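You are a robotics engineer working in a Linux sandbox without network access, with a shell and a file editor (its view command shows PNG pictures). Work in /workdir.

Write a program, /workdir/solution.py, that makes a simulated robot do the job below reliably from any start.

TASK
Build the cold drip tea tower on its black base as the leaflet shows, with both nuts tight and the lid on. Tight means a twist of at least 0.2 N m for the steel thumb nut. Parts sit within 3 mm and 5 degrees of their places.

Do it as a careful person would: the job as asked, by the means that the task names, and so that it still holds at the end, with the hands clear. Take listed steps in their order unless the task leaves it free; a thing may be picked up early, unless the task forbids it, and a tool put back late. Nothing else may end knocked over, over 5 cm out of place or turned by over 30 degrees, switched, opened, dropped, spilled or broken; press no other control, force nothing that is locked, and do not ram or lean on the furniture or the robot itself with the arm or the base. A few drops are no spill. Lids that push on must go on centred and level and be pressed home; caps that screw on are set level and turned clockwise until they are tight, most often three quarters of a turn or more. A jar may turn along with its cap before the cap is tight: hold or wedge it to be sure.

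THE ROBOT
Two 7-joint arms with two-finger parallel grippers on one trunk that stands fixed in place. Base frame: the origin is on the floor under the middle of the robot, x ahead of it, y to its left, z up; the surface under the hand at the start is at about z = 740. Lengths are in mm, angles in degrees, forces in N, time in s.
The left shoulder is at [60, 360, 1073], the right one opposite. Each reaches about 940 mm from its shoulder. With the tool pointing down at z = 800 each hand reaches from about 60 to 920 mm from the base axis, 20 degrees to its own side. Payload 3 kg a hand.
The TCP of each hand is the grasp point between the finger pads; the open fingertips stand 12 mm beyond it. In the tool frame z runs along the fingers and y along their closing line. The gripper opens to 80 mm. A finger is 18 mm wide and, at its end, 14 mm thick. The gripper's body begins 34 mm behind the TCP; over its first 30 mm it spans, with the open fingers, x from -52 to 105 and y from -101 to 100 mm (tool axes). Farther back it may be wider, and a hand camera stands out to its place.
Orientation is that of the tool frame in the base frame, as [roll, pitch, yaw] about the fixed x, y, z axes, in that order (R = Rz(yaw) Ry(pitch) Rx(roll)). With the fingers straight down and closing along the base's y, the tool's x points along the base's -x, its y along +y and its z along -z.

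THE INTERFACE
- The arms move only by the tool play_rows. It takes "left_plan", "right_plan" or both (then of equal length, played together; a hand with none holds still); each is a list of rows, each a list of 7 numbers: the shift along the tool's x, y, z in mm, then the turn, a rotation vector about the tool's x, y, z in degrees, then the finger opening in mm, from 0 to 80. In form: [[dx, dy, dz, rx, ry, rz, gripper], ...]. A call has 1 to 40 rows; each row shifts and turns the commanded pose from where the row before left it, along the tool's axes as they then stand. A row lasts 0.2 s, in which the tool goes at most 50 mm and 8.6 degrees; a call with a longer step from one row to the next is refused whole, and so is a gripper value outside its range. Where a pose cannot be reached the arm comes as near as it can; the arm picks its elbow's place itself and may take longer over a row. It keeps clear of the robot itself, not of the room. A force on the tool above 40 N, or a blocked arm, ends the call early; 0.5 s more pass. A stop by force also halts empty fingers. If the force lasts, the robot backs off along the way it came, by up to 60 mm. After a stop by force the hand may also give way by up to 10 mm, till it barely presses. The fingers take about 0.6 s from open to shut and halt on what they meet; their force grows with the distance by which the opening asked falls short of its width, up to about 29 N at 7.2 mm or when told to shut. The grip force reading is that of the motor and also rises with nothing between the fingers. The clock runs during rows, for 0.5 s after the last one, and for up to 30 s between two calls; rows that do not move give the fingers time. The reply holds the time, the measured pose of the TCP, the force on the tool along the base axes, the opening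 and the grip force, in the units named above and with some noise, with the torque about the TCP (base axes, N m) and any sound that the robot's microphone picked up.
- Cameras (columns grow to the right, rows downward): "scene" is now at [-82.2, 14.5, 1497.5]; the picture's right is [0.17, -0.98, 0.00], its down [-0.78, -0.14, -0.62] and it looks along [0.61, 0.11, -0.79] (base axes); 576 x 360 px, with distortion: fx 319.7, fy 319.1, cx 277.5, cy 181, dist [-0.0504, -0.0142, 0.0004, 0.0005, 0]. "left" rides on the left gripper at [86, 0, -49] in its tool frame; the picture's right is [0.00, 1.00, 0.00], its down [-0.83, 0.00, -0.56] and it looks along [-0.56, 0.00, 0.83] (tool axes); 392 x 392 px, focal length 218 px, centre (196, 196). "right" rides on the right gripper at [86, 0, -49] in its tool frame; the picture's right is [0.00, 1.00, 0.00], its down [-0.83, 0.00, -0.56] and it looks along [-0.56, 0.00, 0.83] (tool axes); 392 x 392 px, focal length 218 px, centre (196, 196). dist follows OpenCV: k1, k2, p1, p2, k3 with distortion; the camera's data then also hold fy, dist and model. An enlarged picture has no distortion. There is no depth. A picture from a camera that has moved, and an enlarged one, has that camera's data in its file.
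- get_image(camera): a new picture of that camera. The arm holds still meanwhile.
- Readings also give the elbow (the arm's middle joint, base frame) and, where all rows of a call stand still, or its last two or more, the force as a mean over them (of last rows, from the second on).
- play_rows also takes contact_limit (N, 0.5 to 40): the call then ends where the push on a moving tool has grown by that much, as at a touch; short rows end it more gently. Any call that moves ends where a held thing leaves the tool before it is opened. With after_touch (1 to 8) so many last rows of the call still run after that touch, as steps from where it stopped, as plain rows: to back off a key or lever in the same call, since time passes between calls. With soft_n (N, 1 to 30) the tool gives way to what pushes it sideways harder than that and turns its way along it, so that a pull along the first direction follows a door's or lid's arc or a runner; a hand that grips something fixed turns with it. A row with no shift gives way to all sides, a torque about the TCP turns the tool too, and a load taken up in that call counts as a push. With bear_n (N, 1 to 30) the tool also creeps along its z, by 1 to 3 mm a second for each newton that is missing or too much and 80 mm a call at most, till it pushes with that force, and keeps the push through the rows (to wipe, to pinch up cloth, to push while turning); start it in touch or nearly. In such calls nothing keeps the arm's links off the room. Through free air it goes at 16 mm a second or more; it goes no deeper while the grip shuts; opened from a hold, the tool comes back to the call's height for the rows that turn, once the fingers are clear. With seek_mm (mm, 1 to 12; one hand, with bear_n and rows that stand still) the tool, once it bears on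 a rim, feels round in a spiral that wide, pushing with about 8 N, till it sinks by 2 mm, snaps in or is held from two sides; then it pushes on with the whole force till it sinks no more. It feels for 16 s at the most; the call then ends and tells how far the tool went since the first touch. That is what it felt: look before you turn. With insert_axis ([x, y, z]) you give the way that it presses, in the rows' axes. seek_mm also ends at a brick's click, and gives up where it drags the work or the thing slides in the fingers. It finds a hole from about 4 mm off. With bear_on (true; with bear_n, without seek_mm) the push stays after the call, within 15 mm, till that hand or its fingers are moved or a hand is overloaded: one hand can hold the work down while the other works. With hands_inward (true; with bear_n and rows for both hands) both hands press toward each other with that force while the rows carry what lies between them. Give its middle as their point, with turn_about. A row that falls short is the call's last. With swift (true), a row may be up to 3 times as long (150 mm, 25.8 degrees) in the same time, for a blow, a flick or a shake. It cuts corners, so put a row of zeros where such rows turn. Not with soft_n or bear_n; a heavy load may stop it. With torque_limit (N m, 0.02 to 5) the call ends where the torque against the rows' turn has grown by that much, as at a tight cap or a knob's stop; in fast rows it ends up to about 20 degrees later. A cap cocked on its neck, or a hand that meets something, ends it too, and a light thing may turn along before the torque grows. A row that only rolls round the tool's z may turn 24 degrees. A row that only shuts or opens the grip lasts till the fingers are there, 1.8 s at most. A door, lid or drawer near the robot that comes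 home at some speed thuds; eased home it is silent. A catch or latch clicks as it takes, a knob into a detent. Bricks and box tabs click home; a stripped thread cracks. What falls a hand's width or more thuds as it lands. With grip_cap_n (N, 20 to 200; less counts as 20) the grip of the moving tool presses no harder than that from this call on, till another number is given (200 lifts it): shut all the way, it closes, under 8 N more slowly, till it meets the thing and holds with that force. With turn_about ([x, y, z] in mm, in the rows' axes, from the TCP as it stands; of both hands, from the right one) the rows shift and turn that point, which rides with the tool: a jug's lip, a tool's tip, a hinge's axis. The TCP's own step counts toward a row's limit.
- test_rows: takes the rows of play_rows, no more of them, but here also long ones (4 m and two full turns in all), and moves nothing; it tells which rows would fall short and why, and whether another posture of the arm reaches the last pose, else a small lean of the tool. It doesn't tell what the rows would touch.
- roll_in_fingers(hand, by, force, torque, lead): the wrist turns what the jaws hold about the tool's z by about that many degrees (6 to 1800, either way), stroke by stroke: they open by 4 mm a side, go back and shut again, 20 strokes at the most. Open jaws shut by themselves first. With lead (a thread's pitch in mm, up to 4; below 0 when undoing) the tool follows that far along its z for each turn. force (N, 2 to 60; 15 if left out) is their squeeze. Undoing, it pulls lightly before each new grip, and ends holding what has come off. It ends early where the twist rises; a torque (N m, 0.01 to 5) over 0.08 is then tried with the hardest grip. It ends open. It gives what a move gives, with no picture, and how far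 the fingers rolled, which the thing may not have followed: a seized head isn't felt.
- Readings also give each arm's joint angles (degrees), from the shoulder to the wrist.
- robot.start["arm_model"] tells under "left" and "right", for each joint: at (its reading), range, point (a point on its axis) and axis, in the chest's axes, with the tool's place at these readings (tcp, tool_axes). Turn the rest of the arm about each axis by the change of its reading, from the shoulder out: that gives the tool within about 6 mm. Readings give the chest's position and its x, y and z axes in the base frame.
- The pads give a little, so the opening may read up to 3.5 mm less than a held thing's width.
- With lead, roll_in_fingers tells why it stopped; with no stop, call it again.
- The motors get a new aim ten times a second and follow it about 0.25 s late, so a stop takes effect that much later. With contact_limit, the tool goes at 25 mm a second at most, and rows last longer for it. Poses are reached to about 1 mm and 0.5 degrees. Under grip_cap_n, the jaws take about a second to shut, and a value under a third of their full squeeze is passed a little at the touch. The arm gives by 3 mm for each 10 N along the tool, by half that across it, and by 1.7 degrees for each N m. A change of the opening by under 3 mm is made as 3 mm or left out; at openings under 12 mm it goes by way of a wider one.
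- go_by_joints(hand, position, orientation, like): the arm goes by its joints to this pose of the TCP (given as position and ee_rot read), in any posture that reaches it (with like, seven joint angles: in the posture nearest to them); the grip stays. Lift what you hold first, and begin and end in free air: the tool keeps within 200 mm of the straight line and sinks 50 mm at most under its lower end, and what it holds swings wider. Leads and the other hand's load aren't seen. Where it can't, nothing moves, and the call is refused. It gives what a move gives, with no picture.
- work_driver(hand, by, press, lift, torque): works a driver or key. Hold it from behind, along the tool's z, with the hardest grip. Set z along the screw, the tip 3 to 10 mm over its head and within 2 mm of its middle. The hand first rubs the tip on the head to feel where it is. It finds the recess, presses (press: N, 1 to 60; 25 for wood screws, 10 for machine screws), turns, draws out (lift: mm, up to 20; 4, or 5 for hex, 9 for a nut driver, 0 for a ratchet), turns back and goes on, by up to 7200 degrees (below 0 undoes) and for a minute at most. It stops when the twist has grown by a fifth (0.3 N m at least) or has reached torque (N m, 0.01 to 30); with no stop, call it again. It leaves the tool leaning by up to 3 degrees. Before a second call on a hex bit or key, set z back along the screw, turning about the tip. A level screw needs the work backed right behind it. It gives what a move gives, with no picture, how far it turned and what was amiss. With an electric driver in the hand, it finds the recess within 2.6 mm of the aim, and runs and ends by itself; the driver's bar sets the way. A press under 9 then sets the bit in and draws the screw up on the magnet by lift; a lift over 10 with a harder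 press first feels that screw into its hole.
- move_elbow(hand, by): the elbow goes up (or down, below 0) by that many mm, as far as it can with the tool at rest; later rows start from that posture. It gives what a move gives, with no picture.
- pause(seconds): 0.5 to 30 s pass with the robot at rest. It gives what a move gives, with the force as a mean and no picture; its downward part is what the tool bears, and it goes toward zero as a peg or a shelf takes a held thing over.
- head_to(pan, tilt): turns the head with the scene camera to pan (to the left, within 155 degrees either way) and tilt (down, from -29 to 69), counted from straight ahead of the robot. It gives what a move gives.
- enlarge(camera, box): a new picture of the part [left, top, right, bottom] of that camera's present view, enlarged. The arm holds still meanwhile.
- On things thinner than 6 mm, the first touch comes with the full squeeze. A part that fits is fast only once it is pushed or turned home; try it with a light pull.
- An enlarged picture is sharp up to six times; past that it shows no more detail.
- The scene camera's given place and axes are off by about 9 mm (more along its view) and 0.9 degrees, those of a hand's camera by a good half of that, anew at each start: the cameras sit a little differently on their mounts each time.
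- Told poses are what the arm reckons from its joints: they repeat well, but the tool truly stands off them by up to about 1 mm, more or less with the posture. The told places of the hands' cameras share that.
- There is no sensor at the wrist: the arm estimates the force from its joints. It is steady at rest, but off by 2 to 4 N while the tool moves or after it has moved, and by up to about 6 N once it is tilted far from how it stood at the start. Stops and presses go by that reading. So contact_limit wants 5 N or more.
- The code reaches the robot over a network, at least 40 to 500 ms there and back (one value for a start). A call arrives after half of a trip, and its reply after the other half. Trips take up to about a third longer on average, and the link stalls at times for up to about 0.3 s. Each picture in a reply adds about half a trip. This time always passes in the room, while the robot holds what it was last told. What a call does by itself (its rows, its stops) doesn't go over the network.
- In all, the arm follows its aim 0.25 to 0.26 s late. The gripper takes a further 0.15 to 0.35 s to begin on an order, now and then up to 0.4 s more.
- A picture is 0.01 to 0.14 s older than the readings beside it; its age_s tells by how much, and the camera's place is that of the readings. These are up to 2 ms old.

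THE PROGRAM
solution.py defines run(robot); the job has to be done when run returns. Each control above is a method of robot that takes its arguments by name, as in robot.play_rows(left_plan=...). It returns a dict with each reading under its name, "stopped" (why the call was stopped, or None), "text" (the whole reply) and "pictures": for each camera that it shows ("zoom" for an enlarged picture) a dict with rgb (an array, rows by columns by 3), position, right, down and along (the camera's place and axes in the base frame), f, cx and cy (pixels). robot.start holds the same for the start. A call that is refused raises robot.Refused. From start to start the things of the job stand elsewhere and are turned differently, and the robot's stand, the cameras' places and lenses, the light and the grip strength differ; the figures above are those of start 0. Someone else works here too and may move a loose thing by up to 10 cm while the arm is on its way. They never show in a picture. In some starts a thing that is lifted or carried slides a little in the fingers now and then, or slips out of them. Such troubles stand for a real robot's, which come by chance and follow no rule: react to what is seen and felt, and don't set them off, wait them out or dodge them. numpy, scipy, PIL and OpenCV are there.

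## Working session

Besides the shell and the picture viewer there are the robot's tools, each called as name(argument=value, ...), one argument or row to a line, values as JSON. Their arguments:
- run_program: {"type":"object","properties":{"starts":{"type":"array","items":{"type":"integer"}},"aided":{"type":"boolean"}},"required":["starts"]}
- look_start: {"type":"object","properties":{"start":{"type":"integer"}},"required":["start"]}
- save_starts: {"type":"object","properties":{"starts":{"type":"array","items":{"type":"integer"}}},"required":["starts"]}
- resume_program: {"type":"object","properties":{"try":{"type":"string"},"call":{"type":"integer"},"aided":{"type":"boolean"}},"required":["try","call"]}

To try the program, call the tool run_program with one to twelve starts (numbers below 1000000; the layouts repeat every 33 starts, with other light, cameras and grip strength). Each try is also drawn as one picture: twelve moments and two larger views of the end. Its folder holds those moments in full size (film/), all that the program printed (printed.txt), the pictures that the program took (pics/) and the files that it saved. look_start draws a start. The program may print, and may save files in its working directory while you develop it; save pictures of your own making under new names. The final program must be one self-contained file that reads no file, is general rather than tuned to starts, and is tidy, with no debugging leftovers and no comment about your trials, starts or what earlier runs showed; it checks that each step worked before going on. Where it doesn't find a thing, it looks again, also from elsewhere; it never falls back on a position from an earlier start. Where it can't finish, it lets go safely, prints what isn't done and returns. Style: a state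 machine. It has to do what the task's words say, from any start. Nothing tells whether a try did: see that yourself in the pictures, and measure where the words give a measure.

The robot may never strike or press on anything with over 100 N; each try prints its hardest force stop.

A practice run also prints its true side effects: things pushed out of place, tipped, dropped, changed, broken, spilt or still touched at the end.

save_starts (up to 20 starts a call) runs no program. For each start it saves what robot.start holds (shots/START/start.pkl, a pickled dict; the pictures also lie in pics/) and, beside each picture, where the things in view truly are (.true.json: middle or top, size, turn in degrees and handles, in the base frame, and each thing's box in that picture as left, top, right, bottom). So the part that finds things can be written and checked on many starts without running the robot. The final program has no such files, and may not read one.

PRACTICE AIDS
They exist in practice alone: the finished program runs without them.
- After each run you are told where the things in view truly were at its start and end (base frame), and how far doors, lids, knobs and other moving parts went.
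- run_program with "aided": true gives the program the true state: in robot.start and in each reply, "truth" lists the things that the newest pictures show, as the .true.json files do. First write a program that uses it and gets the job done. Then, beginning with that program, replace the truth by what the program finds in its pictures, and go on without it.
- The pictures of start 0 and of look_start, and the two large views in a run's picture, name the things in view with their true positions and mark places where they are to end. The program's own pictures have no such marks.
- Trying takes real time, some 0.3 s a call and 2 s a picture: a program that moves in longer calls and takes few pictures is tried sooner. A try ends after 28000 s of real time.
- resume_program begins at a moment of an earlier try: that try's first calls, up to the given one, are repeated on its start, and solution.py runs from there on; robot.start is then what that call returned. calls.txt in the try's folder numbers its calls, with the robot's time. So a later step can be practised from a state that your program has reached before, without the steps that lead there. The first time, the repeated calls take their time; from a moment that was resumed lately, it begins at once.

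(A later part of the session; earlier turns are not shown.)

```bash
cd /workdir && ls runs/014_start33 | head -30 && grep -v '    rows\|    go_by\|route' runs/014_start33/log.txt | cut -c1-230 | head -150
```

```text
calls.txt
d010_survey.pkl
d011_measure.pkl
d012_measure.pkl
d013_measure.pkl
d014_measure.pkl
d015_held.pkl
d016_measure.pkl
d017_held.pkl
d019_measure.pkl
d020_measure.pkl
d021_measure.pkl
d022_measure.pkl
d023_measure.pkl
d024_measure.pkl
d025_held.pkl
d026_held.pkl
d027_measure.pkl
d028_measure.pkl
d029_measure.pkl
d030_measure.pkl
d031_measure.pkl
d032_held.pkl
d033_measure.pkl
d034_held.pkl
d035_measure.pkl
d036_measure.pkl
d037_measure.pkl
d038_measure.pkl
d039_measure.pkl
[   0.0 c0] STATE park flask cpu 0 pics 0
[  13.9 c9] STATE find_base flask cpu 0 pics 0
[  15.3 c11] STATE calibrate flask cpu 1 pics 1
[  22.4 c17]   calibrate 1 [459.38 175.64 740.  ] yaw 7.70 lean 0.00 miss 0.32 [-0.03  2.29 -3.39] [ 0.37 -0.29 -0.2 ]
[  29.4 c21]   calibrate 2 [459.53 181.4  740.  ] yaw 7.72 lean 0.00 miss 0.34 [ 5.27  0.26 -4.9 ] [ 0.31 -0.29 -0.24]
[  33.6 c24]   calibrate 3 [459.15 181.7  740.  ] yaw 7.57 lean 0.00 miss 0.35 [ 5.19  0.08 -4.03] [ 0.33 -0.26 -0.25]
[  38.2 c27]   calibrate 4 [459.01 181.48 740.  ] yaw 7.54 lean 0.00 miss 0.33 [ 5.16 -0.17 -4.01] [ 0.33 -0.28 -0.25]
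[  42.6 c30]   calibrate 5 [459.11 181.48 740.  ] yaw 7.54 lean 0.00 miss 0.33 [ 5.16 -0.27 -3.94] [ 0.31 -0.29 -0.27]
[  46.9 c33]   calibrate 6 [459.08 181.52 740.  ] yaw 7.54 lean 0.00 miss 0.34 [ 5.21 -0.34 -3.87] [ 0.31 -0.3  -0.27]
[  62.2 c42]   calibrate 1 [470.28 181.57 740.  ] yaw 6.67 lean 0.00 miss 0.35 [-0.06  3.88 -5.76] [ 0.19 -0.35 -0.24]
[  67.7 c45]   calibrate 2 [460.44 181.3  740.  ] yaw 6.96 lean 0.00 miss 0.35 [ 7.34 -0.89 -7.81] [ 0.25 -0.28 -0.24]
[  71.3 c47]   calibrate 3 [459.58 181.26 740.  ] yaw 7.46 lean 0.00 miss 0.36 [ 7.11 -1.33 -7.02] [ 0.24 -0.17 -0.46]
[  76.8 c50]   calibrate 4 [459.51 181.29 740.  ] yaw 7.51 lean 0.00 miss 0.36 [ 7.18 -1.49 -7.05] [ 0.25 -0.13 -0.5 ]
[  81.3 c53]   calibrate 5 [459.35 181.09 740.  ] yaw 7.52 lean 0.00 miss 0.48 [ 7.11 -1.59 -7.38] [ 0.24 -0.17 -0.46]
[  85.3 c55]   calibrate 6 [459.44 181.13 740.  ] yaw 7.57 lean 0.00 miss 0.51 [ 6.96 -1.56 -7.02] [ 0.25 -0.16 -0.46]
[  85.3 c55] STATE survey flask cpu 4 pics 15
[ 102.4 c69]   accept find blue glass True q [0.86] col 0.70 [275.45 245.32 739.88] yaw 0.00 lean 0.00 moved  | truth-est [-0.45 -0.32 -0.08] yaw -36.0 tilt 0
[ 102.4 c69]   accept find green glass True q [0.53] col 0.98 [815.79 232.33 739.75] yaw -0.00 lean 0.01 moved  | truth-est [-0.79 -0.32  0.1 ] yaw 8.0 tilt 0
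[ 102.4 c69]   accept find flask True q [0.67] col 0.78 [665.5  319.56 740.04] yaw -0.00 lean 0.00 moved  | truth-est [-0.5  -0.56 -0.04] yaw 128.0 tilt 0
[ 102.4 c69]   accept find pale shelf True q [0.88] col 0.97 [801.15 -11.16 739.17] yaw 13.45 lean 0.00 moved  | truth-est [-1.15  0.16  0.83] yaw -167.0 tilt 0
[ 102.4 c69]   accept find dark shelf True q [0.95] col 0.94 [627.3  155.72 739.52] yaw 95.79 lean 0.00 moved  | truth-est [-0.3   0.28  0.48] yaw 96.0 tilt 0
[ 102.4 c69]   accept find lid True q [0.75] col 0.94 [513.33 -10.36 739.24] yaw -0.00 lean 0.00 moved  | truth-est [-0.33  0.36  0.51] yaw 109.0 tilt 0
[ 102.4 c69]   accept find sieve True q [0.8] col 0.92 [295.36 127.61 740.63] yaw -0.00 lean 0.01 moved  | truth-est [-0.37 -0.61 -0.43] yaw -129.0 tilt 0
[ 102.4 c69]   accept find first nut True q [0.81] col 0.98 [432.04  51.67 739.62] yaw -4.71 lean 0.00 moved  | truth-est [-0.04  0.33  0.38] yaw 73.0 tilt 0
[ 102.4 c69]   accept find second nut True q [0.75] col 0.99 [717.91 172.26 739.54] yaw 4.94 lean 0.00 moved  | truth-est [-0.91 -0.26  0.46] yaw -129.0 tilt 0
[ 102.4 c69]   leaflet [682.44 490.78 740.28] yaw 2.98 lean 0.01 
[ 102.4 c69] STATE choose flask cpu 19 pics 23
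[ 102.4 c69]   choose flask left direct w 56 tilt 0 gap 20 ease 45 [665.5  319.56 788.04] part lean 0
[ 102.4 c69] STATE approach flask cpu 19 pics 23
[ 126.4 c74]   accept confirm flask True q [0.73] col 0.66 [664.56 319.77 739.46] yaw -0.00 lean 0.01 moved [-0.95  0.2  -0.58] | truth-est [ 0.45 -0.76  0.54] yaw 128.0 tilt 0
[ 126.4 c74]   accept confirm flask True q [0.73] col 0.66 [664.62 319.89 739.21] yaw -0.00 lean 0.02 moved [ 0.07  0.12 -0.25] | truth-est [ 0.38 -0.88  0.79] yaw 128.0 tilt 0
[ 126.4 c74] STATE grasp flask cpu 19 pics 24
[ 131.8 c76]   lower free 
[ 131.8 c77]   accept confirm flask True q [0.81] col 0.83 [664.58 319.51 740.23] yaw -0.00 lean 0.02 moved [-0.04 -0.37  1.02] | truth-est [ 0.42 -0.5  -0.23] yaw 128.0 tilt 0
[ 134.9 c79]   steer err [-0.32  0.61  0.53] [ 0.16 -0.16  0.1 ]
[ 138.6 c80]   lower free 
[ 138.6 c81]   accept confirm flask True q [0.77] col 0.91 [664.75 319.75 739.92] yaw -0.00 lean 0.03 moved [ 0.16  0.24 -0.31] | truth-est [ 0.26 -0.74  0.08] yaw 128.0 tilt 0
[ 138.6 c81]   steer err [-0.05  0.55 -0.08] [ 0.16 -0.16  0.1 ]
[ 141.9 c83] STATE lift flask cpu 19 pics 26
[ 144.2 c84] STATE carry flask cpu 19 pics 26
[ 151.2 c87]   held flask q 0.74 foot [-0.73  0.07 48.17] moved [-0.06  0.07  0.09] turn [ 0.09 -0.32 -0.  ] | truth-est [0.26 0.19 0.46] yaw -74.0 tilt 0
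[ 151.2 c87]   accept confirm base True q [0.84] col 0.87 [459.03 181.04 740.  ] yaw 7.60 lean 0.00 moved [-0.41 -0.09  0.  ] | truth-est [-0.03 -0.04  0.  ] yaw 8.0 tilt 0
[ 151.2 c87] STATE align flask cpu 20 pics 27
[ 165.2 c90]   lower free foot 35.6 (entry 31.5 seat 24.0) off [0.51 0.41] lean 0.3 yaw 40.4
[ 165.2 c91]   held flask q 0.74 foot [-0.56  0.04 47.92] moved [ 0.17 -0.03 -0.25] turn [ 0.05 -0.24 -0.  ] | truth-est [ 0.25  0.04 -0.  ] yaw -74.0 tilt 0
[ 165.2 c91]   adjust base True [459.11 181.49 740.  ] yaw 7.60 lean 0.00 moved [0.08 0.45 0.  ] | truth-est [-0.11 -0.49  0.  ] yaw 8.0 tilt 0
[ 170.8 c95]   steer err [ 0.47  0.55 -0.58] [-0.24 -0.39 -0.  ]
[ 170.8 c95] STATE insert flask cpu 20 pics 28
[ 174.3 c96]   lower free foot 25.7 (entry 31.5 seat 24.0) off [-0.32 -0.41] lean 0.5 yaw 40.4
[ 174.3 c96] STATE settle flask cpu 20 pics 28
[ 176.8 c98]   steer err [ 0.03 -0.36  0.52] [0.23 0.13 0.01]
[ 179.2 c99]   lower TOUCH foot 24.2 (entry 31.5 seat 24.0) off [ 0.05 -0.3 ] lean 0.2 yaw 40.4
[ 179.2 c99] STATE release flask cpu 20 pics 28
[ 187.2 c102] STATE check flask cpu 20 pics 28
[ 187.2 c103]   accept confirm base True q [0.87] col 0.84 [459.22 181.37 740.  ] yaw 7.44 lean 0.00 moved [ 0.11 -0.11 -0.  ] | truth-est [-0.22 -0.37  0.  ] yaw 8.0 tilt 0
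[ 187.2 c104]   accept find_in_tower flask True q [0.79] col 0.00 [459.42 181.68 764.04] yaw 7.60 lean 0.01 moved [0.31 0.19 0.04] | truth-est [-0.42 -0.67 -0.04] yaw -74.0 tilt 0
[ 187.2 c104]   in tower flask off place [0.2  0.3  0.04] lean 0.0
[ 187.2 c104] STATE choose dark shelf cpu 20 pics 30
[ 187.2 c104]   choose dark shelf left RELAY w 58 tilt 18 gap 39 ease 53 [633.35  96.03 756.52] part lean 0
[ 187.2 c104] STATE approach dark shelf cpu 21 pics 30
[ 194.9 c108]   accept confirm dark shelf True q [0.84] col 0.96 [626.55 156.33 739.57] yaw 95.88 lean 0.00 moved [-0.75  0.61  0.05] | truth-est [ 0.45 -0.33  0.43] yaw 96.0 tilt 0
[ 194.9 c108]   accept confirm dark shelf True q [0.86] col 0.96 [626.58 156.33 739.61] yaw 95.86 lean 0.00 moved [0.03 0.   0.03] | truth-est [ 0.42 -0.33  0.39] yaw 96.0 tilt 0
[ 194.9 c108] STATE grasp dark shelf cpu 22 pics 31
[ 207.6 c111]   lower free 
[ 207.6 c112]   accept confirm dark shelf True q [0.99] col 0.87 [626.6  156.25 739.99] yaw 95.75 lean 0.00 moved [ 0.03 -0.08  0.39] | truth-est [ 0.4  -0.25  0.01] yaw 96.0 tilt 0
[ 210.8 c114]   steer err [-0.48 -0.35 -0.01] [-0.18 -0.21 -0.01]
[ 214.6 c115]   lower free 
[ 214.6 c116]   accept confirm dark shelf True q [0.96] col 0.73 [626.84 156.41 739.94] yaw 95.83 lean 0.01 moved [ 0.23  0.16 -0.05] | truth-est [ 0.16 -0.41  0.06] yaw 96.0 tilt 0
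[ 214.6 c116]   steer err [ 0.33 -0.18  0.03] [-0.17 -0.21  0.07]
[ 218.0 c118] STATE lift dark shelf cpu 22 pics 33
[ 222.2 c119] STATE set_down dark shelf cpu 22 pics 33
[ 222.2 c120]   held dark shelf q 0.91 foot [50.87  0.12 35.43] moved [-0.63  0.12  0.64] turn [ 0.11 -0.04  0.02] | truth-est [-0.52 -0.19  0.77] yaw 96.0 tilt 0
[ 228.8 c124]   held dark shelf q 0.89 foot [50.78  0.19 35.49] moved [-0.09  0.07  0.06] turn [-0.15  0.05 -0.09] | truth-est [-0.69 -0.13  1.12] yaw 150.0 tilt 0
[ 237.5 c126]   lower free 
[ 243.0 c130]   accept confirm dark shelf True q [0.99] col 0.94 [313.96 -34.9  739.61] yaw -30.07 lean 0.00 moved [-1.04  0.1  -0.39] | truth-est [ 0.04 -0.1   0.39] yaw 150.0 tilt 0
[ 243.0 c130] STATE choose dark shelf cpu 23 pics 36
[ 243.0 c130]   choose dark shelf right direct w 12 tilt 0 gap 40 ease 27 [325.42 -15.11 754.11] part lean 0
[ 243.0 c130] STATE approach dark shelf cpu 23 pics 36
[ 264.9 c142]   accept confirm dark shelf True q [0.95] col 0.93 [314.55 -35.44 740.  ] yaw -30.05 lean 0.00 moved [ 0.59 -0.54  0.39] | truth-est [-0.55  0.44  0.  ] yaw 150.0 tilt 0
[ 264.9 c142]   accept confirm dark shelf True q [0.93] col 0.93 [314.72 -35.48 740.22] yaw -30.09 lean 0.00 moved [ 0.17 -0.05  0.22] | truth-est [-0.72  0.48 -0.22] yaw 150.0 tilt 0
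[ 264.9 c142] STATE grasp dark shelf cpu 23 pics 37
[ 270.4 c144]   lower free 
[ 270.4 c145]   accept confirm dark shelf True q [0.98] col 0.91 [314.49 -35.52 740.27] yaw -30.01 lean 0.00 moved [-0.23 -0.04  0.05] | truth-est [-0.49  0.52 -0.27] yaw 150.0 tilt 0
[ 270.4 c145]   steer err [ 0.22 -0.02  0.67] [-0.1  -0.17  0.19]
[ 274.7 c146]   lower free 
[ 274.7 c147]   accept confirm dark shelf True q [0.95] col 0.86 [314.37 -35.48 740.35] yaw -29.99 lean 0.01 moved [-0.12  0.04  0.08] | truth-est [-0.37  0.48 -0.35] yaw 150.0 tilt 0
[ 274.7 c147]   steer err [ 0.1  -0.17  0.15] [-0.09 -0.17  0.21]
[ 278.1 c149] STATE lift dark shelf cpu 23 pics 39
[ 280.6 c150] STATE carry dark shelf cpu 23 pics 39
[ 284.5 c153]   held dark shelf q 0.94 foot [-0.21 23.99 19.53] moved [-0.52  1.13  5.18] turn [ 0.14  0.28 -0.02] | truth-est [-0.57  0.08  0.26] yaw -173.0 tilt 1
[ 284.5 c153]   accept confirm base True q [0.73] col 0.54 [459.49 181.29 740.  ] yaw 7.69 lean 0.00 moved [ 0.27 -0.09  0.  ] | truth-est [-0.49 -0.29  0.  ] yaw 8.0 tilt 0
[ 284.5 c153] STATE align dark shelf cpu 23 pics 40
[ 290.8 c155]   lower free foot 202.8 (entry 196.0 seat 104.0) off [-0.65  0.06] lean 0.1 yaw 0.0
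[ 290.8 c156]   held dark shelf q 0.91 foot [-0.23 23.94 19.51] moved [-0.02 -0.05 -0.02] turn [ 0.05 -0.03  0.  ] | truth-est [ 0.1   0.52 -0.26] yaw -172.0 tilt 0
[ 292.6 c157]   steer err [-0.13  0.19 -0.03] [-0.09  0.04 -0.03]
[ 292.6 c157] STATE insert dark shelf cpu 24 pics 41
[ 301.3 c158]   lower free foot 106.3 (entry 196.0 seat 104.0) off [-0.52 -0.32] lean 0.1 yaw 0.0
[ 301.3 c158] STATE settle dark shelf cpu 24 pics 41
[ 305.1 c161]   steer err [-0.53  0.39  0.07] [-0.09  0.04 -0.03]
[ 307.8 c162]   lower free foot 103.8 (entry 196.0 seat 104.0) off [ 0.23 -0.05] lean 0.1 yaw 0.0
[ 307.8 c162] STATE release dark shelf cpu 24 pics 41
[ 315.5 c165] STATE check dark shelf cpu 24 pics 41
[ 315.5 c166]   accept confirm base True q [0.77] col 0.96 [459.14 180.95 740.  ] yaw 7.41 lean 0.00 moved [-0.35 -0.33  0.  ] | truth-est [-0.14  0.05  0.  ] yaw 8.0 tilt 0
[ 315.5 c167]   accept find_in_tower dark shelf True q [0.91] col 0.94 [459.67 180.96 843.65] yaw 7.65 lean 0.01 moved [ 0.17 -0.33 -0.35] | truth-est [0.33 0.04 0.35] yaw -172.0 tilt 0
[ 315.5 c167]   in tower dark shelf off place [ 0.52  0.   -0.35] lean 0.0
[ 315.5 c167] STATE choose green glass cpu 24 pics 43
[ 315.5 c167]   choose green glass left direct w 52 tilt 0 gap 60 ease 35 [814.59 232.29 803.42] part lean 0
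[ 315.5 c167] STATE approach green glass cpu 24 pics 43
[ 335.2 c177]   accept confirm green glass True q [0.78] col 0.86 [814.62 231.71 739.44] yaw -0.00 lean 0.01 moved [ 0.02 -0.59  0.01] | truth-est [0.39 0.3  0.41] yaw 8.0 tilt 0
[ 335.2 c177]   accept confirm lid True q [0.66] col 0.82 [510.65 -11.41 739.3 ] yaw 0.00 lean 0.00 moved [-2.29 -1.52 -0.02] | truth-est [2.35 1.41 0.45] yaw 109.0 tilt 0
[ 335.2 c177]   accept confirm green glass True q [0.78] col 0.86 [814.62 231.71 739.44] yaw -0.00 lean 0.01 moved [0. 0. 0.] | truth-est [0.38 0.3  0.41] yaw 8.0 tilt 0
[ 335.2 c177] STATE grasp green glass cpu 24 pics 44
[ 341.0 c179]   lower free 
[ 341.0 c180]   accept confirm green glass True q [0.86] col 0.94 [814.73 231.96 739.7 ] yaw -0.00 lean 0.02 moved [0.11 0.26 0.26] | truth-est [0.28 0.05 0.15] yaw 8.0 tilt 0
[ 341.0 c180]   steer err [0.43 0.15 0.9 ] [ 0.28 -0.17 -0.1 ]
[ 345.3 c181]   lower free 
[ 345.3 c182]   accept confirm green glass True q [0.77] col 0.96 [814.84 232.18 739.88] yaw 0.00 lean 0.04 moved [0.11 0.21 0.18] | truth-est [ 0.16 -0.16 -0.03] yaw 8.0 tilt 0
[ 345.3 c182]   steer err [ 0.04  0.37 -0.42] [ 0.28 -0.17 -0.1 ]
[ 348.9 c184] STATE lift green glass cpu 25 pics 46
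[ 351.3 c185] STATE carry green glass cpu 25 pics 46
[ 357.7 c189]   held green glass q 0.84 foot [-0.26 -0.1  64.85] moved [-0.87 -0.1   0.43] turn [ 0.17 -0.05  0.  ] | truth-est [0.23 0.16 0.67] yaw 16.0 tilt 0
[ 357.7 c189]   accept confirm base True q [0.77] col 0.27 [458.47 181.38 740.  ] yaw 7.43 lean 0.00 moved [-0.67  0.43  0.  ] | truth-est [ 0.53 -0.38  0.  ] yaw 8.0 tilt 0
[ 357.7 c189] STATE align green glass cpu 25 pics 47
[ 366.4 c191]   lower free foot 20.3 (entry 14.0 seat -8.0) off [-0.19 -0.35] lean 0.2 yaw 40.0
[ 366.4 c192]   held green glass q 0.91 foot [-0.41  0.34 64.67] moved [-0.16  0.44 -0.17] turn [-0.27 -0.2   0.  ] | truth-est [-0.15  1.04 -0.39] yaw 16.0 tilt 0
[ 366.4 c192]   adjust dark shelf True [459.62 181.   843.65] yaw 7.68 lean 0.01 moved [ 0.63 -0.38  0.  ] | truth-est [ 0.37 -0.    0.35] yaw -172.0 tilt 0
[ 368.3 c193]   steer err [ 0.09 -0.26 -0.08] [-0.13 -0.03 -0.  ]
[ 368.3 c193] STATE insert green glass cpu 25 pics 48
[ 374.4 c194]   lower free foot -6.0 (entry 14.0 seat -8.0) off [0.37 0.23] lean 0.1 yaw 40.0
[ 374.4 c194] STATE settle green glass cpu 25 pics 48
[ 378.2 c197]   steer err [ 0.34 -0.19 -0.28] [-0.06 -0.1  -0.  ]
[ 380.7 c198]   lower TOUCH foot -7.7 (entry 14.0 seat -8.0) off [-0.82 -0.31] lean 0.1 yaw 40.0
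[ 380.7 c198] STATE release green glass cpu 25 pics 48
[ 387.1 c201] STATE check green glass cpu 25 pics 48
[ 387.1 c202]   accept confirm base True q [0.78] col 0.44 [459.07 181.28 740.  ] yaw 7.44 lean 0.00 moved [-0.03  0.28 -0.  ] | truth-est [-0.07 -0.28  0.  ] yaw 8.0 tilt 0
[ 387.1 c203]   accept find_in_tower green glass True q [0.97] col 0.71 [459.07 181.32 835.96] yaw 7.68 lean 0.02 moved [-0.55  0.31  0.31] | truth-est [-0.09 -0.32 -0.11] yaw 16.0 tilt 0
[ 387.1 c203]   in tower green glass off place [-0.    0.04  0.31] lean 0.0
[ 387.1 c203] STATE choose sieve cpu 25 pics 50
[ 387.1 c203]   choose sieve right direct w 14 tilt 0 gap 35 ease 46 [295.47 127.97 797.6 ] part lean 0
[ 387.1 c203] STATE approach sieve cpu 26 pics 50
[ 406.3 c213]   accept confirm lid True q [0.63] col 0.91 [513.75 -10.78 739.41] yaw -0.00 lean 0.00 moved [3.1  0.63 0.1 ] | truth-est [-0.75  0.78  0.34] yaw 109.0 tilt 0
[ 406.3 c213]   accept confirm sieve True q [0.8] col 0.96 [295.84 127.37 740.63] yaw -0.00 lean 0.01 moved [ 0.37 -0.6   0.03] | truth-est [-0.84 -0.37 -0.43] yaw -129.0 tilt 0
[ 406.3 c213]   accept confirm sieve True q [0.79] col 0.96 [295.83 127.36 740.65] yaw -0.00 lean 0.01 moved [-0.   -0.    0.02] | truth-est [-0.84 -0.36 -0.45] yaw -129.0 tilt 0
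[ 406.3 c213] STATE grasp sieve cpu 26 pics 51
[ 419.7 c216]   lower free 
[ 419.7 c217]   accept confirm sieve True q [0.89] col 0.92 [296.13 127.54 740.31] yaw -0.00 lean 0.02 moved [ 0.3   0.18 -0.34] | truth-est [-1.13 -0.53 -0.11] yaw -129.0 tilt 0
[ 419.7 c217]   steer err [0.54 0.24 1.21] [-0.01 -0.22  0.  ]
[ 423.9 c218]   lower free 
[ 423.9 c219]   accept confirm sieve True q [0.87] col 0.88 [296.24 127.86 740.35] yaw 0.00 lean 0.04 moved [0.11 0.32 0.05] | truth-est [-1.25 -0.85 -0.15] yaw -129.0 tilt 0
[ 423.9 c219]   steer err [ 0.25  0.36 -0.25] [-0.01 -0.22  0.  ]
```

View /workdir/runs/014_start33/film.png

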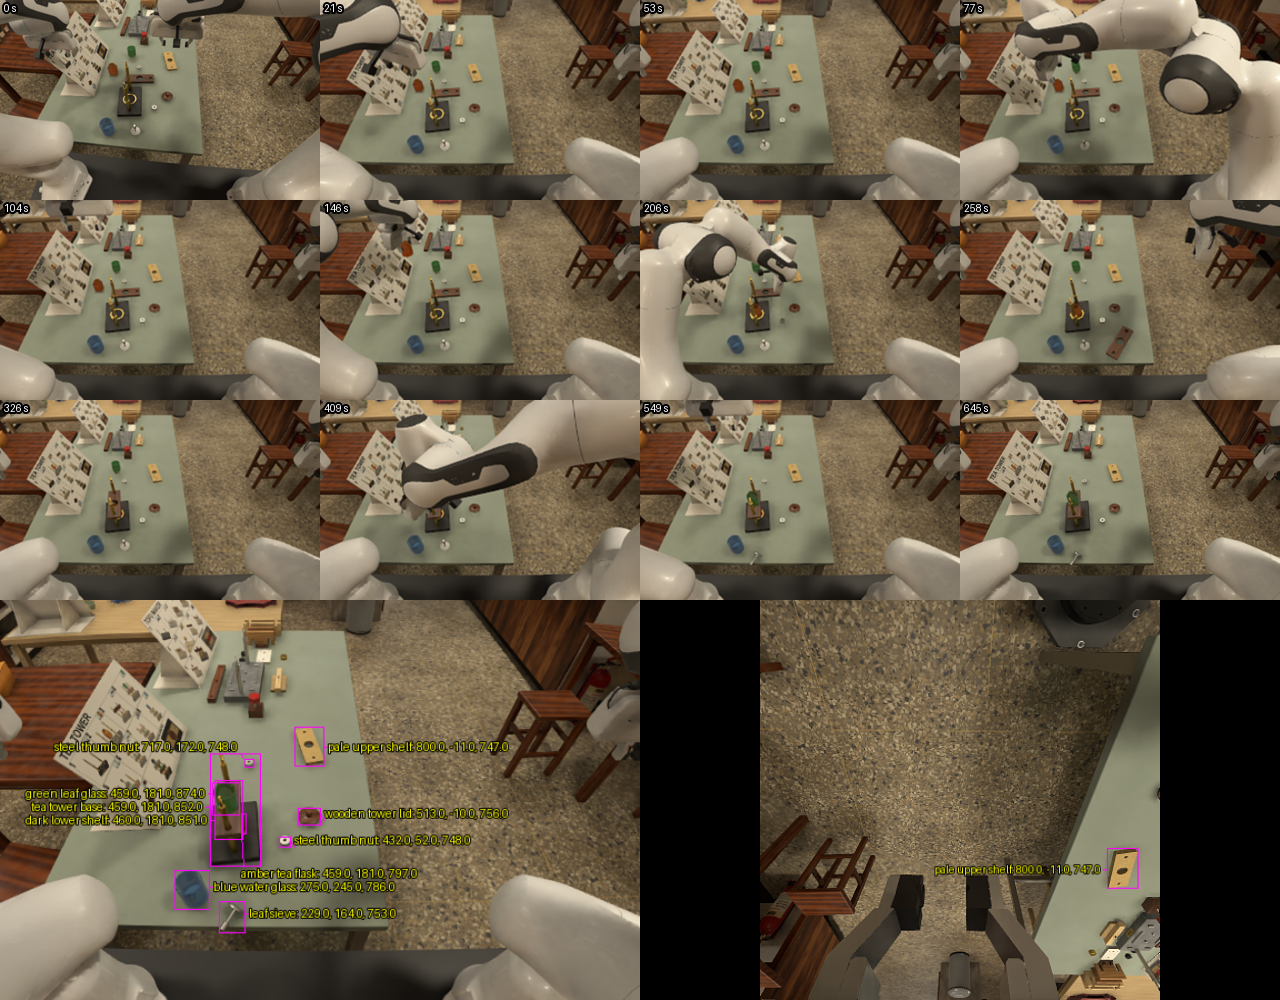

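```bash
cd /workdir && awk '/STATE lift sieve/{f=1} f' runs/014_start33/log.txt | cut -c1-230 | head -60
```

```text
[ 427.4 c221] STATE lift sieve cpu 26 pics 53
[ 429.8 c222]     rows17 r [296.1, 127.5, 908.5] [179.8, -0.1, -120.0] F [1.2, -0.1, 0.3] M [-0.12, 0.17, -0.1] w 2.8 j [63, 12, 1, 129, 0, 39, 4] stopped in row 8 (right hand): the held thing left the tool 
[ 429.8 c222] PRINT lift, sieve: the part has left the fingers
[ 429.8 c222] STATE recover sieve cpu 26 pics 53
[ 431.3 c223]     rows1 r [296.1, 127.4, 908.5] [179.8, -0.1, -120.0] F [1.2, -0.2, 0.5] M [-0.11, 0.19, -0.11] w 19.9 j [63, 13, 1, 129, 0, 39, 4]  
[ 431.3 c223] STATE survey sieve cpu 26 pics 53
[ 431.3 c223]   route right 4 top 1230
[ 432.9 c224]     go_by_joints r [296.3, 127.6, 1069.3] [179.8, 0.0, -120.1] F [2.1, 0.2, -0.7] M [-0.16, -0.03, 0.11] w 19.9 j [62, -1, 2, 120, 0, 61, 4]  
[ 434.6 c225]     go_by_joints r [296.1, 127.6, 1229.8] [179.8, 0.0, -120.0] F [0.9, 0.5, 0.9] M [-0.18, -0.02, -0.18] w 19.9 j [60, -4, 4, 99, 0, 84, 4]  
[ 437.0 c226]     go_by_joints r [470.0, -221.2, 1230.0] [-179.9, -15.0, 179.9] F [1.4, 0.3, -0.4] M [-0.25, 0.09, -0.03] w 19.9 j [18, -13, -1, 107, 4, 100, 17]  
[ 437.0 c230]   route right 3 top 1230
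[ 441.6 c231]     go_by_joints r [343.6, -528.3, 1230.1] [179.9, 0.1, -179.9] F [2.0, 1.0, 0.3] M [0.04, 0.14, 0.07] w 19.9 j [-30, -41, 0, 133, 0, 88, -31]  
[ 443.1 c232]     go_by_joints r [329.6, -519.6, 1150.0] [179.9, 0.0, -179.9] F [1.7, -1.6, 0.3] M [0.12, -0.05, 0.05] w 19.9 j [-30, -46, -1, 147, 0, 78, -30]  
[ 443.1 c232]   route left 3 top 1230
[ 444.6 c233]     go_by_joints l [344.2, 528.2, 1230.0] [-179.9, 0.2, 179.8] F [1.5, 0.7, -1.2] M [-0.14, 0.12, -0.04] w 59.1 j [-30, -41, -1, 133, 0, 88, -30]  
[ 447.1 c234]     go_by_joints l [470.1, 219.1, 1230.3] [-179.8, -15.0, 179.7] F [-1.3, 3.0, 0.2] M [-0.42, -0.1, -0.01] w 59.1 j [16, -13, 1, 107, 4, 100, 17]  
[ 447.1 c238]   accept confirm base True q [0.77] col 0.48 [459.3  181.64 740.  ] yaw 7.40 lean 0.00 moved [0.22 0.37 0.  ] | truth-est [-0.3  -0.64  0.  ] yaw 8.0 tilt 0
[ 447.1 c238]   accept find sieve True q [0.58 0.34 0.28 0.25] col 0.17 [251.7  149.56 761.15] yaw -34.67 lean 106.00 moved  | truth-est [ 0.07 -1.3  -0.21] yaw -118.0 tilt 109
[ 447.1 c238]   leaflet [682.44 490.78 740.28] yaw 2.98 lean 0.01 
[ 447.1 c238] STATE choose sieve cpu 33 pics 61
[ 447.1 c238] PRINT choose, sieve: neither hand can get at the part
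[ 447.1 c238] STATE recover sieve cpu 33 pics 61
[ 457.0 c239]     rows1 r [329.9, -519.9, 1150.0] [179.9, 0.0, -179.9] F [1.5, -1.3, 0.3] M [0.15, 0.3, -0.04] w 19.9 j [-30, -45, -1, 147, 0, 78, -30]  
[ 457.0 c239] STATE survey sieve cpu 33 pics 61
[ 457.0 c239]   route left 3 top 1230
[ 459.4 c240]     go_by_joints l [343.7, 528.6, 1230.0] [-179.9, 0.0, -179.8] F [-0.3, 0.0, 0.7] M [-0.09, -0.07, -0.08] w 59.1 j [-31, -41, 0, 132, 0, 88, -31]  
[ 460.9 c241]     go_by_joints l [330.3, 519.9, 1149.9] [180.0, -0.1, -179.8] F [-0.1, 0.3, 0.3] M [-0.05, 0.01, -0.01] w 59.1 j [-30, -45, 0, 147, 0, 78, -30]  
[ 460.9 c241]   route right 3 top 1230
[ 462.4 c242]     go_by_joints r [343.7, -528.1, 1230.1] [179.9, 0.0, -179.9] F [1.0, -0.5, -0.6] M [0.03, 0.04, 0.02] w 19.9 j [-30, -41, 0, 133, 0, 88, -31]  
[ 465.5 c243]     go_by_joints r [469.2, -220.9, 1230.0] [179.7, -15.0, -180.0] F [0.6, -0.3, 1.0] M [-0.11, -0.05, 0.02] w 19.9 j [16, -13, 0, 108, 5, 100, 17]  
[ 465.5 c247]   route right 3 top 1230
[ 470.9 c248]     go_by_joints r [343.6, -527.9, 1230.0] [179.8, 0.0, 180.0] F [3.6, 0.5, -0.7] M [-0.15, 0.14, 0.05] w 19.9 j [-30, -41, 0, 133, 0, 88, -31]  
[ 472.4 c249]     go_by_joints r [330.5, -519.8, 1150.3] [179.8, 0.1, 180.0] F [2.5, -0.9, 0.4] M [0.05, 0.16, 0.01] w 19.9 j [-30, -45, 0, 147, 0, 78, -30]  
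[ 472.4 c249]   route left 3 top 1230
[ 473.9 c250]     go_by_joints l [343.6, 527.9, 1230.0] [180.0, -0.1, -179.8] F [-0.6, -0.1, -0.2] M [-0.05, -0.09, -0.19] w 59.1 j [-31, -41, 0, 133, 0, 88, -30]  
[ 476.3 c251]     go_by_joints l [469.9, 219.9, 1230.2] [179.8, -15.0, 179.9] F [0.2, 1.2, -1.0] M [-0.28, 0.09, -0.06] w 59.1 j [16, -13, 1, 107, 4, 100, 17]  
[ 476.3 c255]   accept confirm base True q [0.77] col 0.48 [459.1  181.44 740.  ] yaw 7.49 lean 0.00 moved [-0.2 -0.2  0. ] | truth-est [-0.1  -0.44  0.  ] yaw 8.0 tilt 0
[ 476.3 c255]   accept find sieve True q [0.53 0.37 0.26 0.23] col 0.16 [251.87 149.62 761.07] yaw -33.74 lean 106.00 moved  | truth-est [ 0.15 -1.   -0.13] yaw -118.0 tilt 109
[ 476.3 c255]   leaflet [682.44 490.78 740.28] yaw 2.98 lean 0.01 
[ 476.3 c255] STATE choose sieve cpu 40 pics 69
[ 476.3 c255] PRINT choose, sieve: neither hand can get at the part
[ 476.3 c255] STATE recover sieve cpu 40 pics 69
[ 486.9 c256]     rows1 r [330.7, -519.6, 1149.5] [179.8, 0.1, 180.0] F [1.5, -0.4, 0.1] M [-0.13, 0.33, 0.05] w 19.9 j [-30, -45, 0, 147, 0, 78, -30]  
[ 486.9 c256] STATE survey sieve cpu 40 pics 69
[ 486.9 c256]   route left 3 top 1230
[ 489.4 c257]     go_by_joints l [343.7, 528.4, 1230.7] [-180.0, -0.1, 180.0] F [0.0, 0.4, 0.1] M [-0.1, -0.07, -0.04] w 59.1 j [-31, -41, 0, 132, 0, 88, -31]  
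[ 490.9 c258]     go_by_joints l [329.9, 519.9, 1150.1] [-180.0, -0.1, 180.0] F [0.6, 1.8, -0.4] M [-0.23, -0.02, -0.01] w 59.1 j [-30, -45, 0, 147, 0, 78, -30]  
[ 490.9 c258]   route right 3 top 1230
[ 492.5 c259]     go_by_joints r [344.2, -527.2, 1229.8] [179.8, 0.1, 180.0] F [0.8, 0.1, 0.1] M [-0.11, 0.11, -0.02] w 19.9 j [-30, -41, 0, 133, 0, 88, -31]  
[ 495.7 c260]     go_by_joints r [470.1, -221.2, 1229.7] [179.9, -15.0, 179.8] F [1.5, 0.0, 0.8] M [-0.09, 0.08, 0.15] w 19.9 j [16, -13, 0, 108, 4, 100, 17]  
[ 495.7 c264]   route right 3 top 1230
[ 501.1 c265]     go_by_joints r [343.6, -528.0, 1229.9] [179.9, 0.0, -179.9] F [1.6, -0.9, 0.6] M [0.02, 0.05, 0.03] w 19.9 j [-31, -41, 0, 133, 0, 88, -31]  
[ 502.6 c266]     go_by_joints r [330.2, -520.1, 1150.0] [179.9, 0.0, -179.9] F [1.8, 0.3, 1.5] M [-0.19, 0.22, 0.11] w 19.9 j [-30, -45, 0, 147, 0, 78, -30]  
[ 502.6 c266]   route left 3 top 1230
[ 504.1 c267]     go_by_joints l [343.6, 528.3, 1229.8] [-180.0, -0.1, 180.0] F [0.2, -0.4, 0.0] M [-0.06, -0.15, -0.14] w 59.1 j [-30, -41, 0, 132, 0, 88, -31]  
[ 506.6 c268]     go_by_joints l [469.5, 219.2, 1230.2] [-179.9, -14.9, 179.7] F [-1.3, 1.4, -1.2] M [-0.3, -0.06, -0.1] w 59.1 j [16, -13, 0, 108, 4, 100, 17]  
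[ 506.6 c272]   accept confirm base True q [0.74] col 0.49 [459.28 181.58 740.  ] yaw 7.44 lean 0.00 moved [ 0.18  0.14 -0.  ] | truth-est [-0.28 -0.58  0.  ] yaw 8.0 tilt 0
[ 506.6 c272]   accept find sieve True q [0.48 0.28 0.25 0.25] col 0.16 [251.35 149.49 761.45] yaw -33.92 lean 106.00 moved  | truth-est [ 0.62 -0.94 -0.51] yaw -118.0 tilt 109
[ 506.6 c272]   leaflet [682.44 490.78 740.28] yaw 2.98 lean 0.01 
[ 506.6 c272] STATE choose sieve cpu 47 pics 77
```

```bash
cd /workdir && grep -n 'STATE\|PRINT\|choose\|find\|FEEL\|in tower\|REFUSED' runs/014_start34/log.txt | grep -v 'STATE \(grasp\|lift\|align\|settle\|release\|insert\|approach\|check\)' | cut -c1-220
```

```text
1:[   0.0 c0] STATE park flask cpu 0 pics 0
12:[  11.7 c8] STATE find_base flask cpu 0 pics 0
13:[  12.8 c10] STATE calibrate flask cpu 1 pics 1
67:[  70.6 c52] STATE survey flask cpu 4 pics 15
77:[  85.1 c66]   accept find blue glass True q [0.72] col 0.82 [393.1   46.35 738.55] yaw 0.00 lean 0.00 moved  | truth-est [-0.1  -0.35  1.25] yaw -19.0 tilt 0
78:[  85.1 c66]   accept find green glass True q [0.55] col 0.98 [927.45 176.66 740.06] yaw 0.00 lean 0.00 moved  | truth-est [-1.45  0.34 -0.21] yaw -168.0 tilt 0
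79:[  85.1 c66]   accept find flask True q [0.63] col 0.83 [795.23 162.99 739.67] yaw -0.00 lean 0.00 moved  | truth-est [-1.23  0.01  0.33] yaw -74.0 tilt 0
80:[  85.1 c66]   accept find pale shelf True q [0.97] col 0.98 [798.27   1.35 739.23] yaw 101.69 lean 0.00 moved  | truth-est [-0.27 -0.35  0.77] yaw 102.0 tilt 0
81:[  85.1 c66]   accept find dark shelf True q [0.92] col 0.95 [693.3   80.89 739.27] yaw 88.47 lean 0.00 moved  | truth-est [-0.3   0.11  0.73] yaw 89.0 tilt 0
82:[  85.1 c66]   accept find lid True q [0.78] col 0.94 [460.51 170.22 739.01] yaw 0.00 lean 0.00 moved  | truth-est [ 0.49 -0.22  0.74] yaw 129.0 tilt 0
83:[  85.1 c66]   accept find sieve True q [0.85] col 0.97 [ 400.92 -182.85  739.63] yaw 0.00 lean 0.00 moved  | truth-est [ 0.08 -0.16  0.57] yaw -70.0 tilt 0
84:[  85.1 c66]   accept find first nut True q [0.75] col 0.89 [585.14 179.87 739.28] yaw -5.12 lean 0.00 moved  | truth-est [-0.14  0.13  0.72] yaw 160.0 tilt 0
85:[  85.1 c66]   accept find second nut True q [0.68] col 0.86 [720.27 -62.43 739.92] yaw -4.79 lean 0.00 moved  | truth-est [0.73 0.43 0.08] yaw -105.0 tilt 0
87:[  85.1 c66] STATE choose flask cpu 18 pics 23
88:[  85.1 c66]   choose flask left direct w 56 tilt 0 gap 41 ease 36 [795.23 162.99 787.67] part lean 0
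112:[ 122.4 c79] STATE carry flask cpu 19 pics 26
146:[ 163.1 c100]   accept find_in_tower flask True q [0.81] col 0.00 [550.04  49.53 764.23] yaw -2.79 lean 0.01 moved [-0.08  0.8   0.23] | truth-est [-0.04  0.46 -0.23] yaw 93.0 tilt 0
147:[ 163.1 c100]   in tower flask off place [-0.02  0.34  0.23] lean 0.0
148:[ 163.1 c100] STATE choose dark shelf cpu 20 pics 30
149:[ 163.1 c100]   choose dark shelf left RELAY w 58 tilt 33 gap 18 ease 51 [694.47 140.4  755.94] part lean 0
175:[ 194.3 c115] STATE set_down dark shelf cpu 22 pics 33
179:[ 196.6 c117] REFUSED go_by_joints it found no way there; nothing moved
181:[ 198.2 c118] PRINT set_down, dark shelf: the part has left the fingers
182:[ 198.2 c118] STATE recover dark shelf cpu 23 pics 34
184:[ 199.3 c119] STATE survey dark shelf cpu 23 pics 34
200:[ 217.2 c137]   accept find dark shelf True q [0.91 0.91 0.91 0.91] col 0.95 [690.4   77.85 739.43] yaw 84.97 lean 0.00 moved  | truth-est [-0.4   0.15  0.57] yaw 85.0 tilt 0
202:[ 217.2 c137] STATE choose dark shelf cpu 29 pics 42
203:[ 217.2 c137]   choose dark shelf left RELAY w 58 tilt 33 gap 19 ease 50 [695.67 137.62 756.9 ] part lean 0
227:[ 254.2 c151] STATE set_down dark shelf cpu 31 pics 46
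241:[ 277.0 c162] STATE choose dark shelf cpu 32 pics 49
242:[ 277.0 c162]   choose dark shelf left direct w 12 tilt 0 gap 43 ease 39 [ 595.06 -151.71  754.33] part lean 0
268:[ 300.3 c177] STATE carry dark shelf cpu 33 pics 53
299:[ 337.4 c196]   accept find_in_tower dark shelf True q [0.96] col 1.00 [549.86  48.64 843.44] yaw -2.77 lean 0.01 moved [-0.29 -0.04 -0.56] | truth-est [0.14 0.36 0.56] yaw -3.0 tilt 0
300:[ 337.4 c196]   in tower dark shelf off place [-0.23 -0.03 -0.56] lean 0.0
301:[ 337.4 c196] STATE choose green glass cpu 33 pics 57
302:[ 337.4 c196]   choose green glass left RELAY w 52 tilt 45 gap 37 ease 9 [927.18 177.49 803.41] part lean 0
326:[ 361.4 c210] STATE set_down green glass cpu 37 pics 61
340:[ 382.6 c221] STATE choose green glass cpu 39 pics 64
341:[ 382.6 c221]   choose green glass left direct w 52 tilt 0 gap 56 ease 51 [ 558.3  -140.31  803.85] part lean 0
363:[ 401.1 c233] STATE carry green glass cpu 40 pics 68
393:[ 433.4 c250]   accept find_in_tower green glass True q [0.98] col 0.74 [550.44  49.85 835.69] yaw -2.86 lean 0.02 moved [0.31 1.25 0.24] | truth-est [-0.43  0.14  0.16] yaw -51.0 tilt 0
394:[ 433.4 c250]   in tower green glass off place [0.23 0.69 0.24] lean 0.0
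395:[ 433.4 c250] STATE choose sieve cpu 41 pics 72
396:[ 433.4 c250]   choose sieve left direct w 14 tilt 0 gap 60 ease 60 [ 399.98 -182.9   796.8 ] part lean 0
419:[ 453.4 c263] STATE carry sieve cpu 42 pics 76
450:[ 482.9 c281]   accept find_in_tower sieve True q [0.91] col 0.00 [548.9   49.25 862.9 ] yaw -2.88 lean 0.02 moved [-1.26 -0.57  0.22] | truth-est [ 0.1  -0.26  0.3 ] yaw -37.0 tilt 0
451:[ 482.9 c281]   in tower sieve off place [-1.09 -0.14  0.22] lean 0.0
452:[ 482.9 c281] STATE choose pale shelf cpu 43 pics 80
453:[ 482.9 c281]   choose pale shelf left RELAY w 58 tilt 33 gap 27 ease 35 [787.66  60.04 756.37] part lean 0
478:[ 506.2 c296] STATE set_down pale shelf cpu 45 pics 84
483:[ 511.4 c299] REFUSED go_by_joints it found no way there; nothing moved
485:[ 514.9 c300] PRINT set_down, pale shelf: the left arm was stopped (out of reach)
486:[ 514.9 c300] STATE recover pale shelf cpu 47 pics 85
487:[ 514.9 c300] STATE set_down pale shelf cpu 47 pics 85
491:[ 518.1 c302] REFUSED go_by_joints it found no way there; nothing moved
493:[ 520.8 c303] PRINT set_down, pale shelf: the left arm was stopped (out of reach)
494:[ 520.8 c303] STATE recover pale shelf cpu 48 pics 86
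495:[ 520.8 c303] STATE set_down pale shelf cpu 48 pics 86
498:[ 520.8 c304] REFUSED go_by_joints it found no way there; nothing moved
500:[ 524.3 c305] PRINT set_down, pale shelf: the left arm was stopped (out of reach)
501:[ 524.3 c305] STATE recover pale shelf cpu 49 pics 87
502:[ 524.3 c305] STATE set_down pale shelf cpu 49 pics 87
516:[ 547.5 c316] STATE choose pale shelf cpu 50 pics 90
517:[ 547.5 c316]   choose pale shelf left direct w 58 tilt 0 gap 35 ease 46 [ 559.66 -139.82  754.83] part lean 0
541:[ 569.2 c330] STATE carry pale shelf cpu 51 pics 94
545:[ 571.9 c332] PRINT carry, pale shelf: the part has left the fingers
546:[ 571.9 c332] STATE recover pale shelf cpu 51 pics 94
548:[ 573.0 c333] STATE survey pale shelf cpu 51 pics 94
564:[ 592.9 c351]   accept find pale shelf True q [0.85 0.85 0.85 0.5 ] col 0.97 [ 577.3  -127.8   738.93] yaw 172.27 lean 0.00 moved  | truth-est [-0.3  -0.2   1.07] yaw 172.0 tilt 0
566:[ 592.9 c351] STATE choose pale shelf cpu 59 pics 102
567:[ 592.9 c351]   choose pale shelf left direct w 58 tilt 0 gap 27 ease 45 [ 577.3  -127.8   753.93] part lean 0
592:[ 631.5 c366] STATE carry pale shelf cpu 60 pics 106
624:[ 663.1 c386]   accept find_in_tower pale shelf True q [0.99] col 0.89 [550.26  48.7  935.48] yaw -2.41 lean 0.02 moved [-0.18 -0.01 -0.52] | truth-est [-0.25  0.3   0.52] yaw 178.0 tilt 0
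625:[ 663.1 c386]   in tower pale shelf off place [-0.12 -0.34 -0.52] lean 0.0
626:[ 663.1 c386] STATE choose first nut cpu 60 pics 110
627:[ 663.1 c386]   choose first nut left RELAY w 25 tilt 15 gap 13 ease 55 [585.2  180.   756.34] part lean 0
653:[ 697.8 c402] STATE set_down first nut cpu 65 pics 114
666:[ 725.2 c412] STATE choose first nut cpu 68 pics 117
667:[ 725.2 c412]   choose first nut right direct w 25 tilt 0 gap 42 ease 52 [ 559.74 -105.16  756.04] part lean 0
698:[ 763.8 c432] STATE carry first nut cpu 69 pics 121
718:[ 778.3 c443] STATE tighten first nut cpu 70 pics 123
729:[1036.8 c452]   accept find_in_tower first nut True q [0.98] col 0.98 [485.01  51.9  949.08] yaw 7.22 lean 1.17 moved [-0.87 -0.07 -0.92] | truth-est [-0.11  0.98  0.92] yaw -8.0 tilt 0
730:[1036.8 c452]   in tower first nut off place [-0.4  -0.59 -0.92] lean 1.2
731:[1036.8 c452] STATE choose second nut cpu 70 pics 125
732:[1036.8 c452]   choose second nut right RELAY w 25 tilt 30 gap 31 ease 38 [720.01 -62.29 757.66] part lean 0
759:[1076.5 c469] PRINT lift, second nut: the part has left the fingers
760:[1076.5 c469] STATE recover second nut cpu 74 pics 129
762:[1077.7 c470] STATE survey second nut cpu 74 pics 129
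774:[1091.0 c485]   accept find second nut True q [0.95 0.86 0.45 0.35] col 0.00 [975.34  42.17 752.49] yaw -104.79 lean 90.00 moved  | truth-est [-154.36 -161.41   -1.49] yaw -25.0 tilt 47
776:[1091.0 c485] STATE choose second nut cpu 79 pics 137
777:[1091.0 c485] PRINT choose, second nut: neither hand can get at the part
778:[1091.0 c485] STATE recover second nut cpu 79 pics 137
780:[1098.0 c486] STATE survey second nut cpu 79 pics 137
794:[1114.8 c502]   accept find second nut True q [0.91 0.83 0.48 0.48] col 0.00 [974.79  40.87 752.5 ] yaw -103.82 lean 90.00 moved  | truth-est [-153.84 -160.11   -1.51] yaw -25.0 tilt 47
796:[1114.8 c502] STATE choose second nut cpu 84 pics 145
797:[1114.8 c502] PRINT choose, second nut: neither hand can get at the part
798:[1114.8 c502] STATE recover second nut cpu 85 pics 145
800:[1121.7 c503] STATE survey second nut cpu 85 pics 145
814:[1136.8 c519]   accept find second nut True q [0.88 0.47 0.47 0.38] col 0.00 [976.54  24.64 752.5 ] yaw -105.86 lean 90.00 moved  | truth-est [-159.61 -159.36   -1.5 ] yaw -25.0 tilt 47
816:[1136.8 c519] STATE choose second nut cpu 90 pics 153
817:[1136.8 c519] PRINT choose, second nut: neither hand can get at the part
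818:[1136.8 c519] STATE recover second nut cpu 90 pics 153
820:[1144.0 c520] STATE survey second nut cpu 90 pics 153
834:[1160.9 c536]   accept find second nut True q [0.96 0.87 0.53 0.47] col 0.00 [974.66  39.47 752.49] yaw -105.82 lean 90.00 moved  | truth-est [-153.6  -158.74   -1.49] yaw -25.0 tilt 47
836:[1160.9 c536] STATE choose second nut cpu 96 pics 161
837:[1160.9 c536] PRINT choose, second nut: neither hand can get at the part
838:[1160.9 c536] STATE recover second nut cpu 96 pics 161
840:[1168.0 c537] STATE survey second nut cpu 96 pics 161
854:[1183.5 c553]   accept find second nut True q [0.96 0.89 0.56 0.47] col 0.00 [974.34  41.1  752.49] yaw -105.57 lean 90.00 moved  | truth-est [-153.3  -160.36   -1.49] yaw -25.0 tilt 47
856:[1183.5 c553] STATE choose second nut cpu 101 pics 169
857:[1183.5 c553] PRINT choose, second nut: neither hand can get at the part
858:[1183.5 c553] STATE recover second nut cpu 101 pics 169
860:[1190.8 c554] STATE survey second nut cpu 101 pics 169
874:[1207.6 c570]   accept find second nut True q [0.95 0.92 0.44 0.43] col 0.00 [975.53  44.13 752.49] yaw -105.83 lean 90.00 moved  | truth-est [-154.52 -163.38   -1.49] yaw -25.0 tilt 47
876:[1207.6 c570] STATE choose second nut cpu 107 pics 177
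877:[1207.6 c570] PRINT choose, second nut: neither hand can get at the part
878:[1207.6 c570] STATE recover second nut cpu 107 pics 177
880:[1215.3 c571] STATE survey second nut cpu 107 pics 177
894:[1232.7 c587]   accept find second nut True q [0.89 0.52 0.49 0.49] col 0.00 [977.37  23.85 752.5 ] yaw -105.91 lean 90.00 moved  | truth-est [-160.44 -158.57   -1.5 ] yaw -25.0 tilt 47
896:[1232.7 c587] STATE choose second nut cpu 112 pics 185
897:[1232.7 c587] PRINT choose, second nut: neither hand can get at the part
898:[1232.7 c587] STATE abandon second nut cpu 113 pics 185
899:[1232.7 c587] STATE finish second nut cpu 113 pics 185
903:[1243.0 c589] PRINT Not done; these are not in the tower: second nut, blue glass, lid.
```

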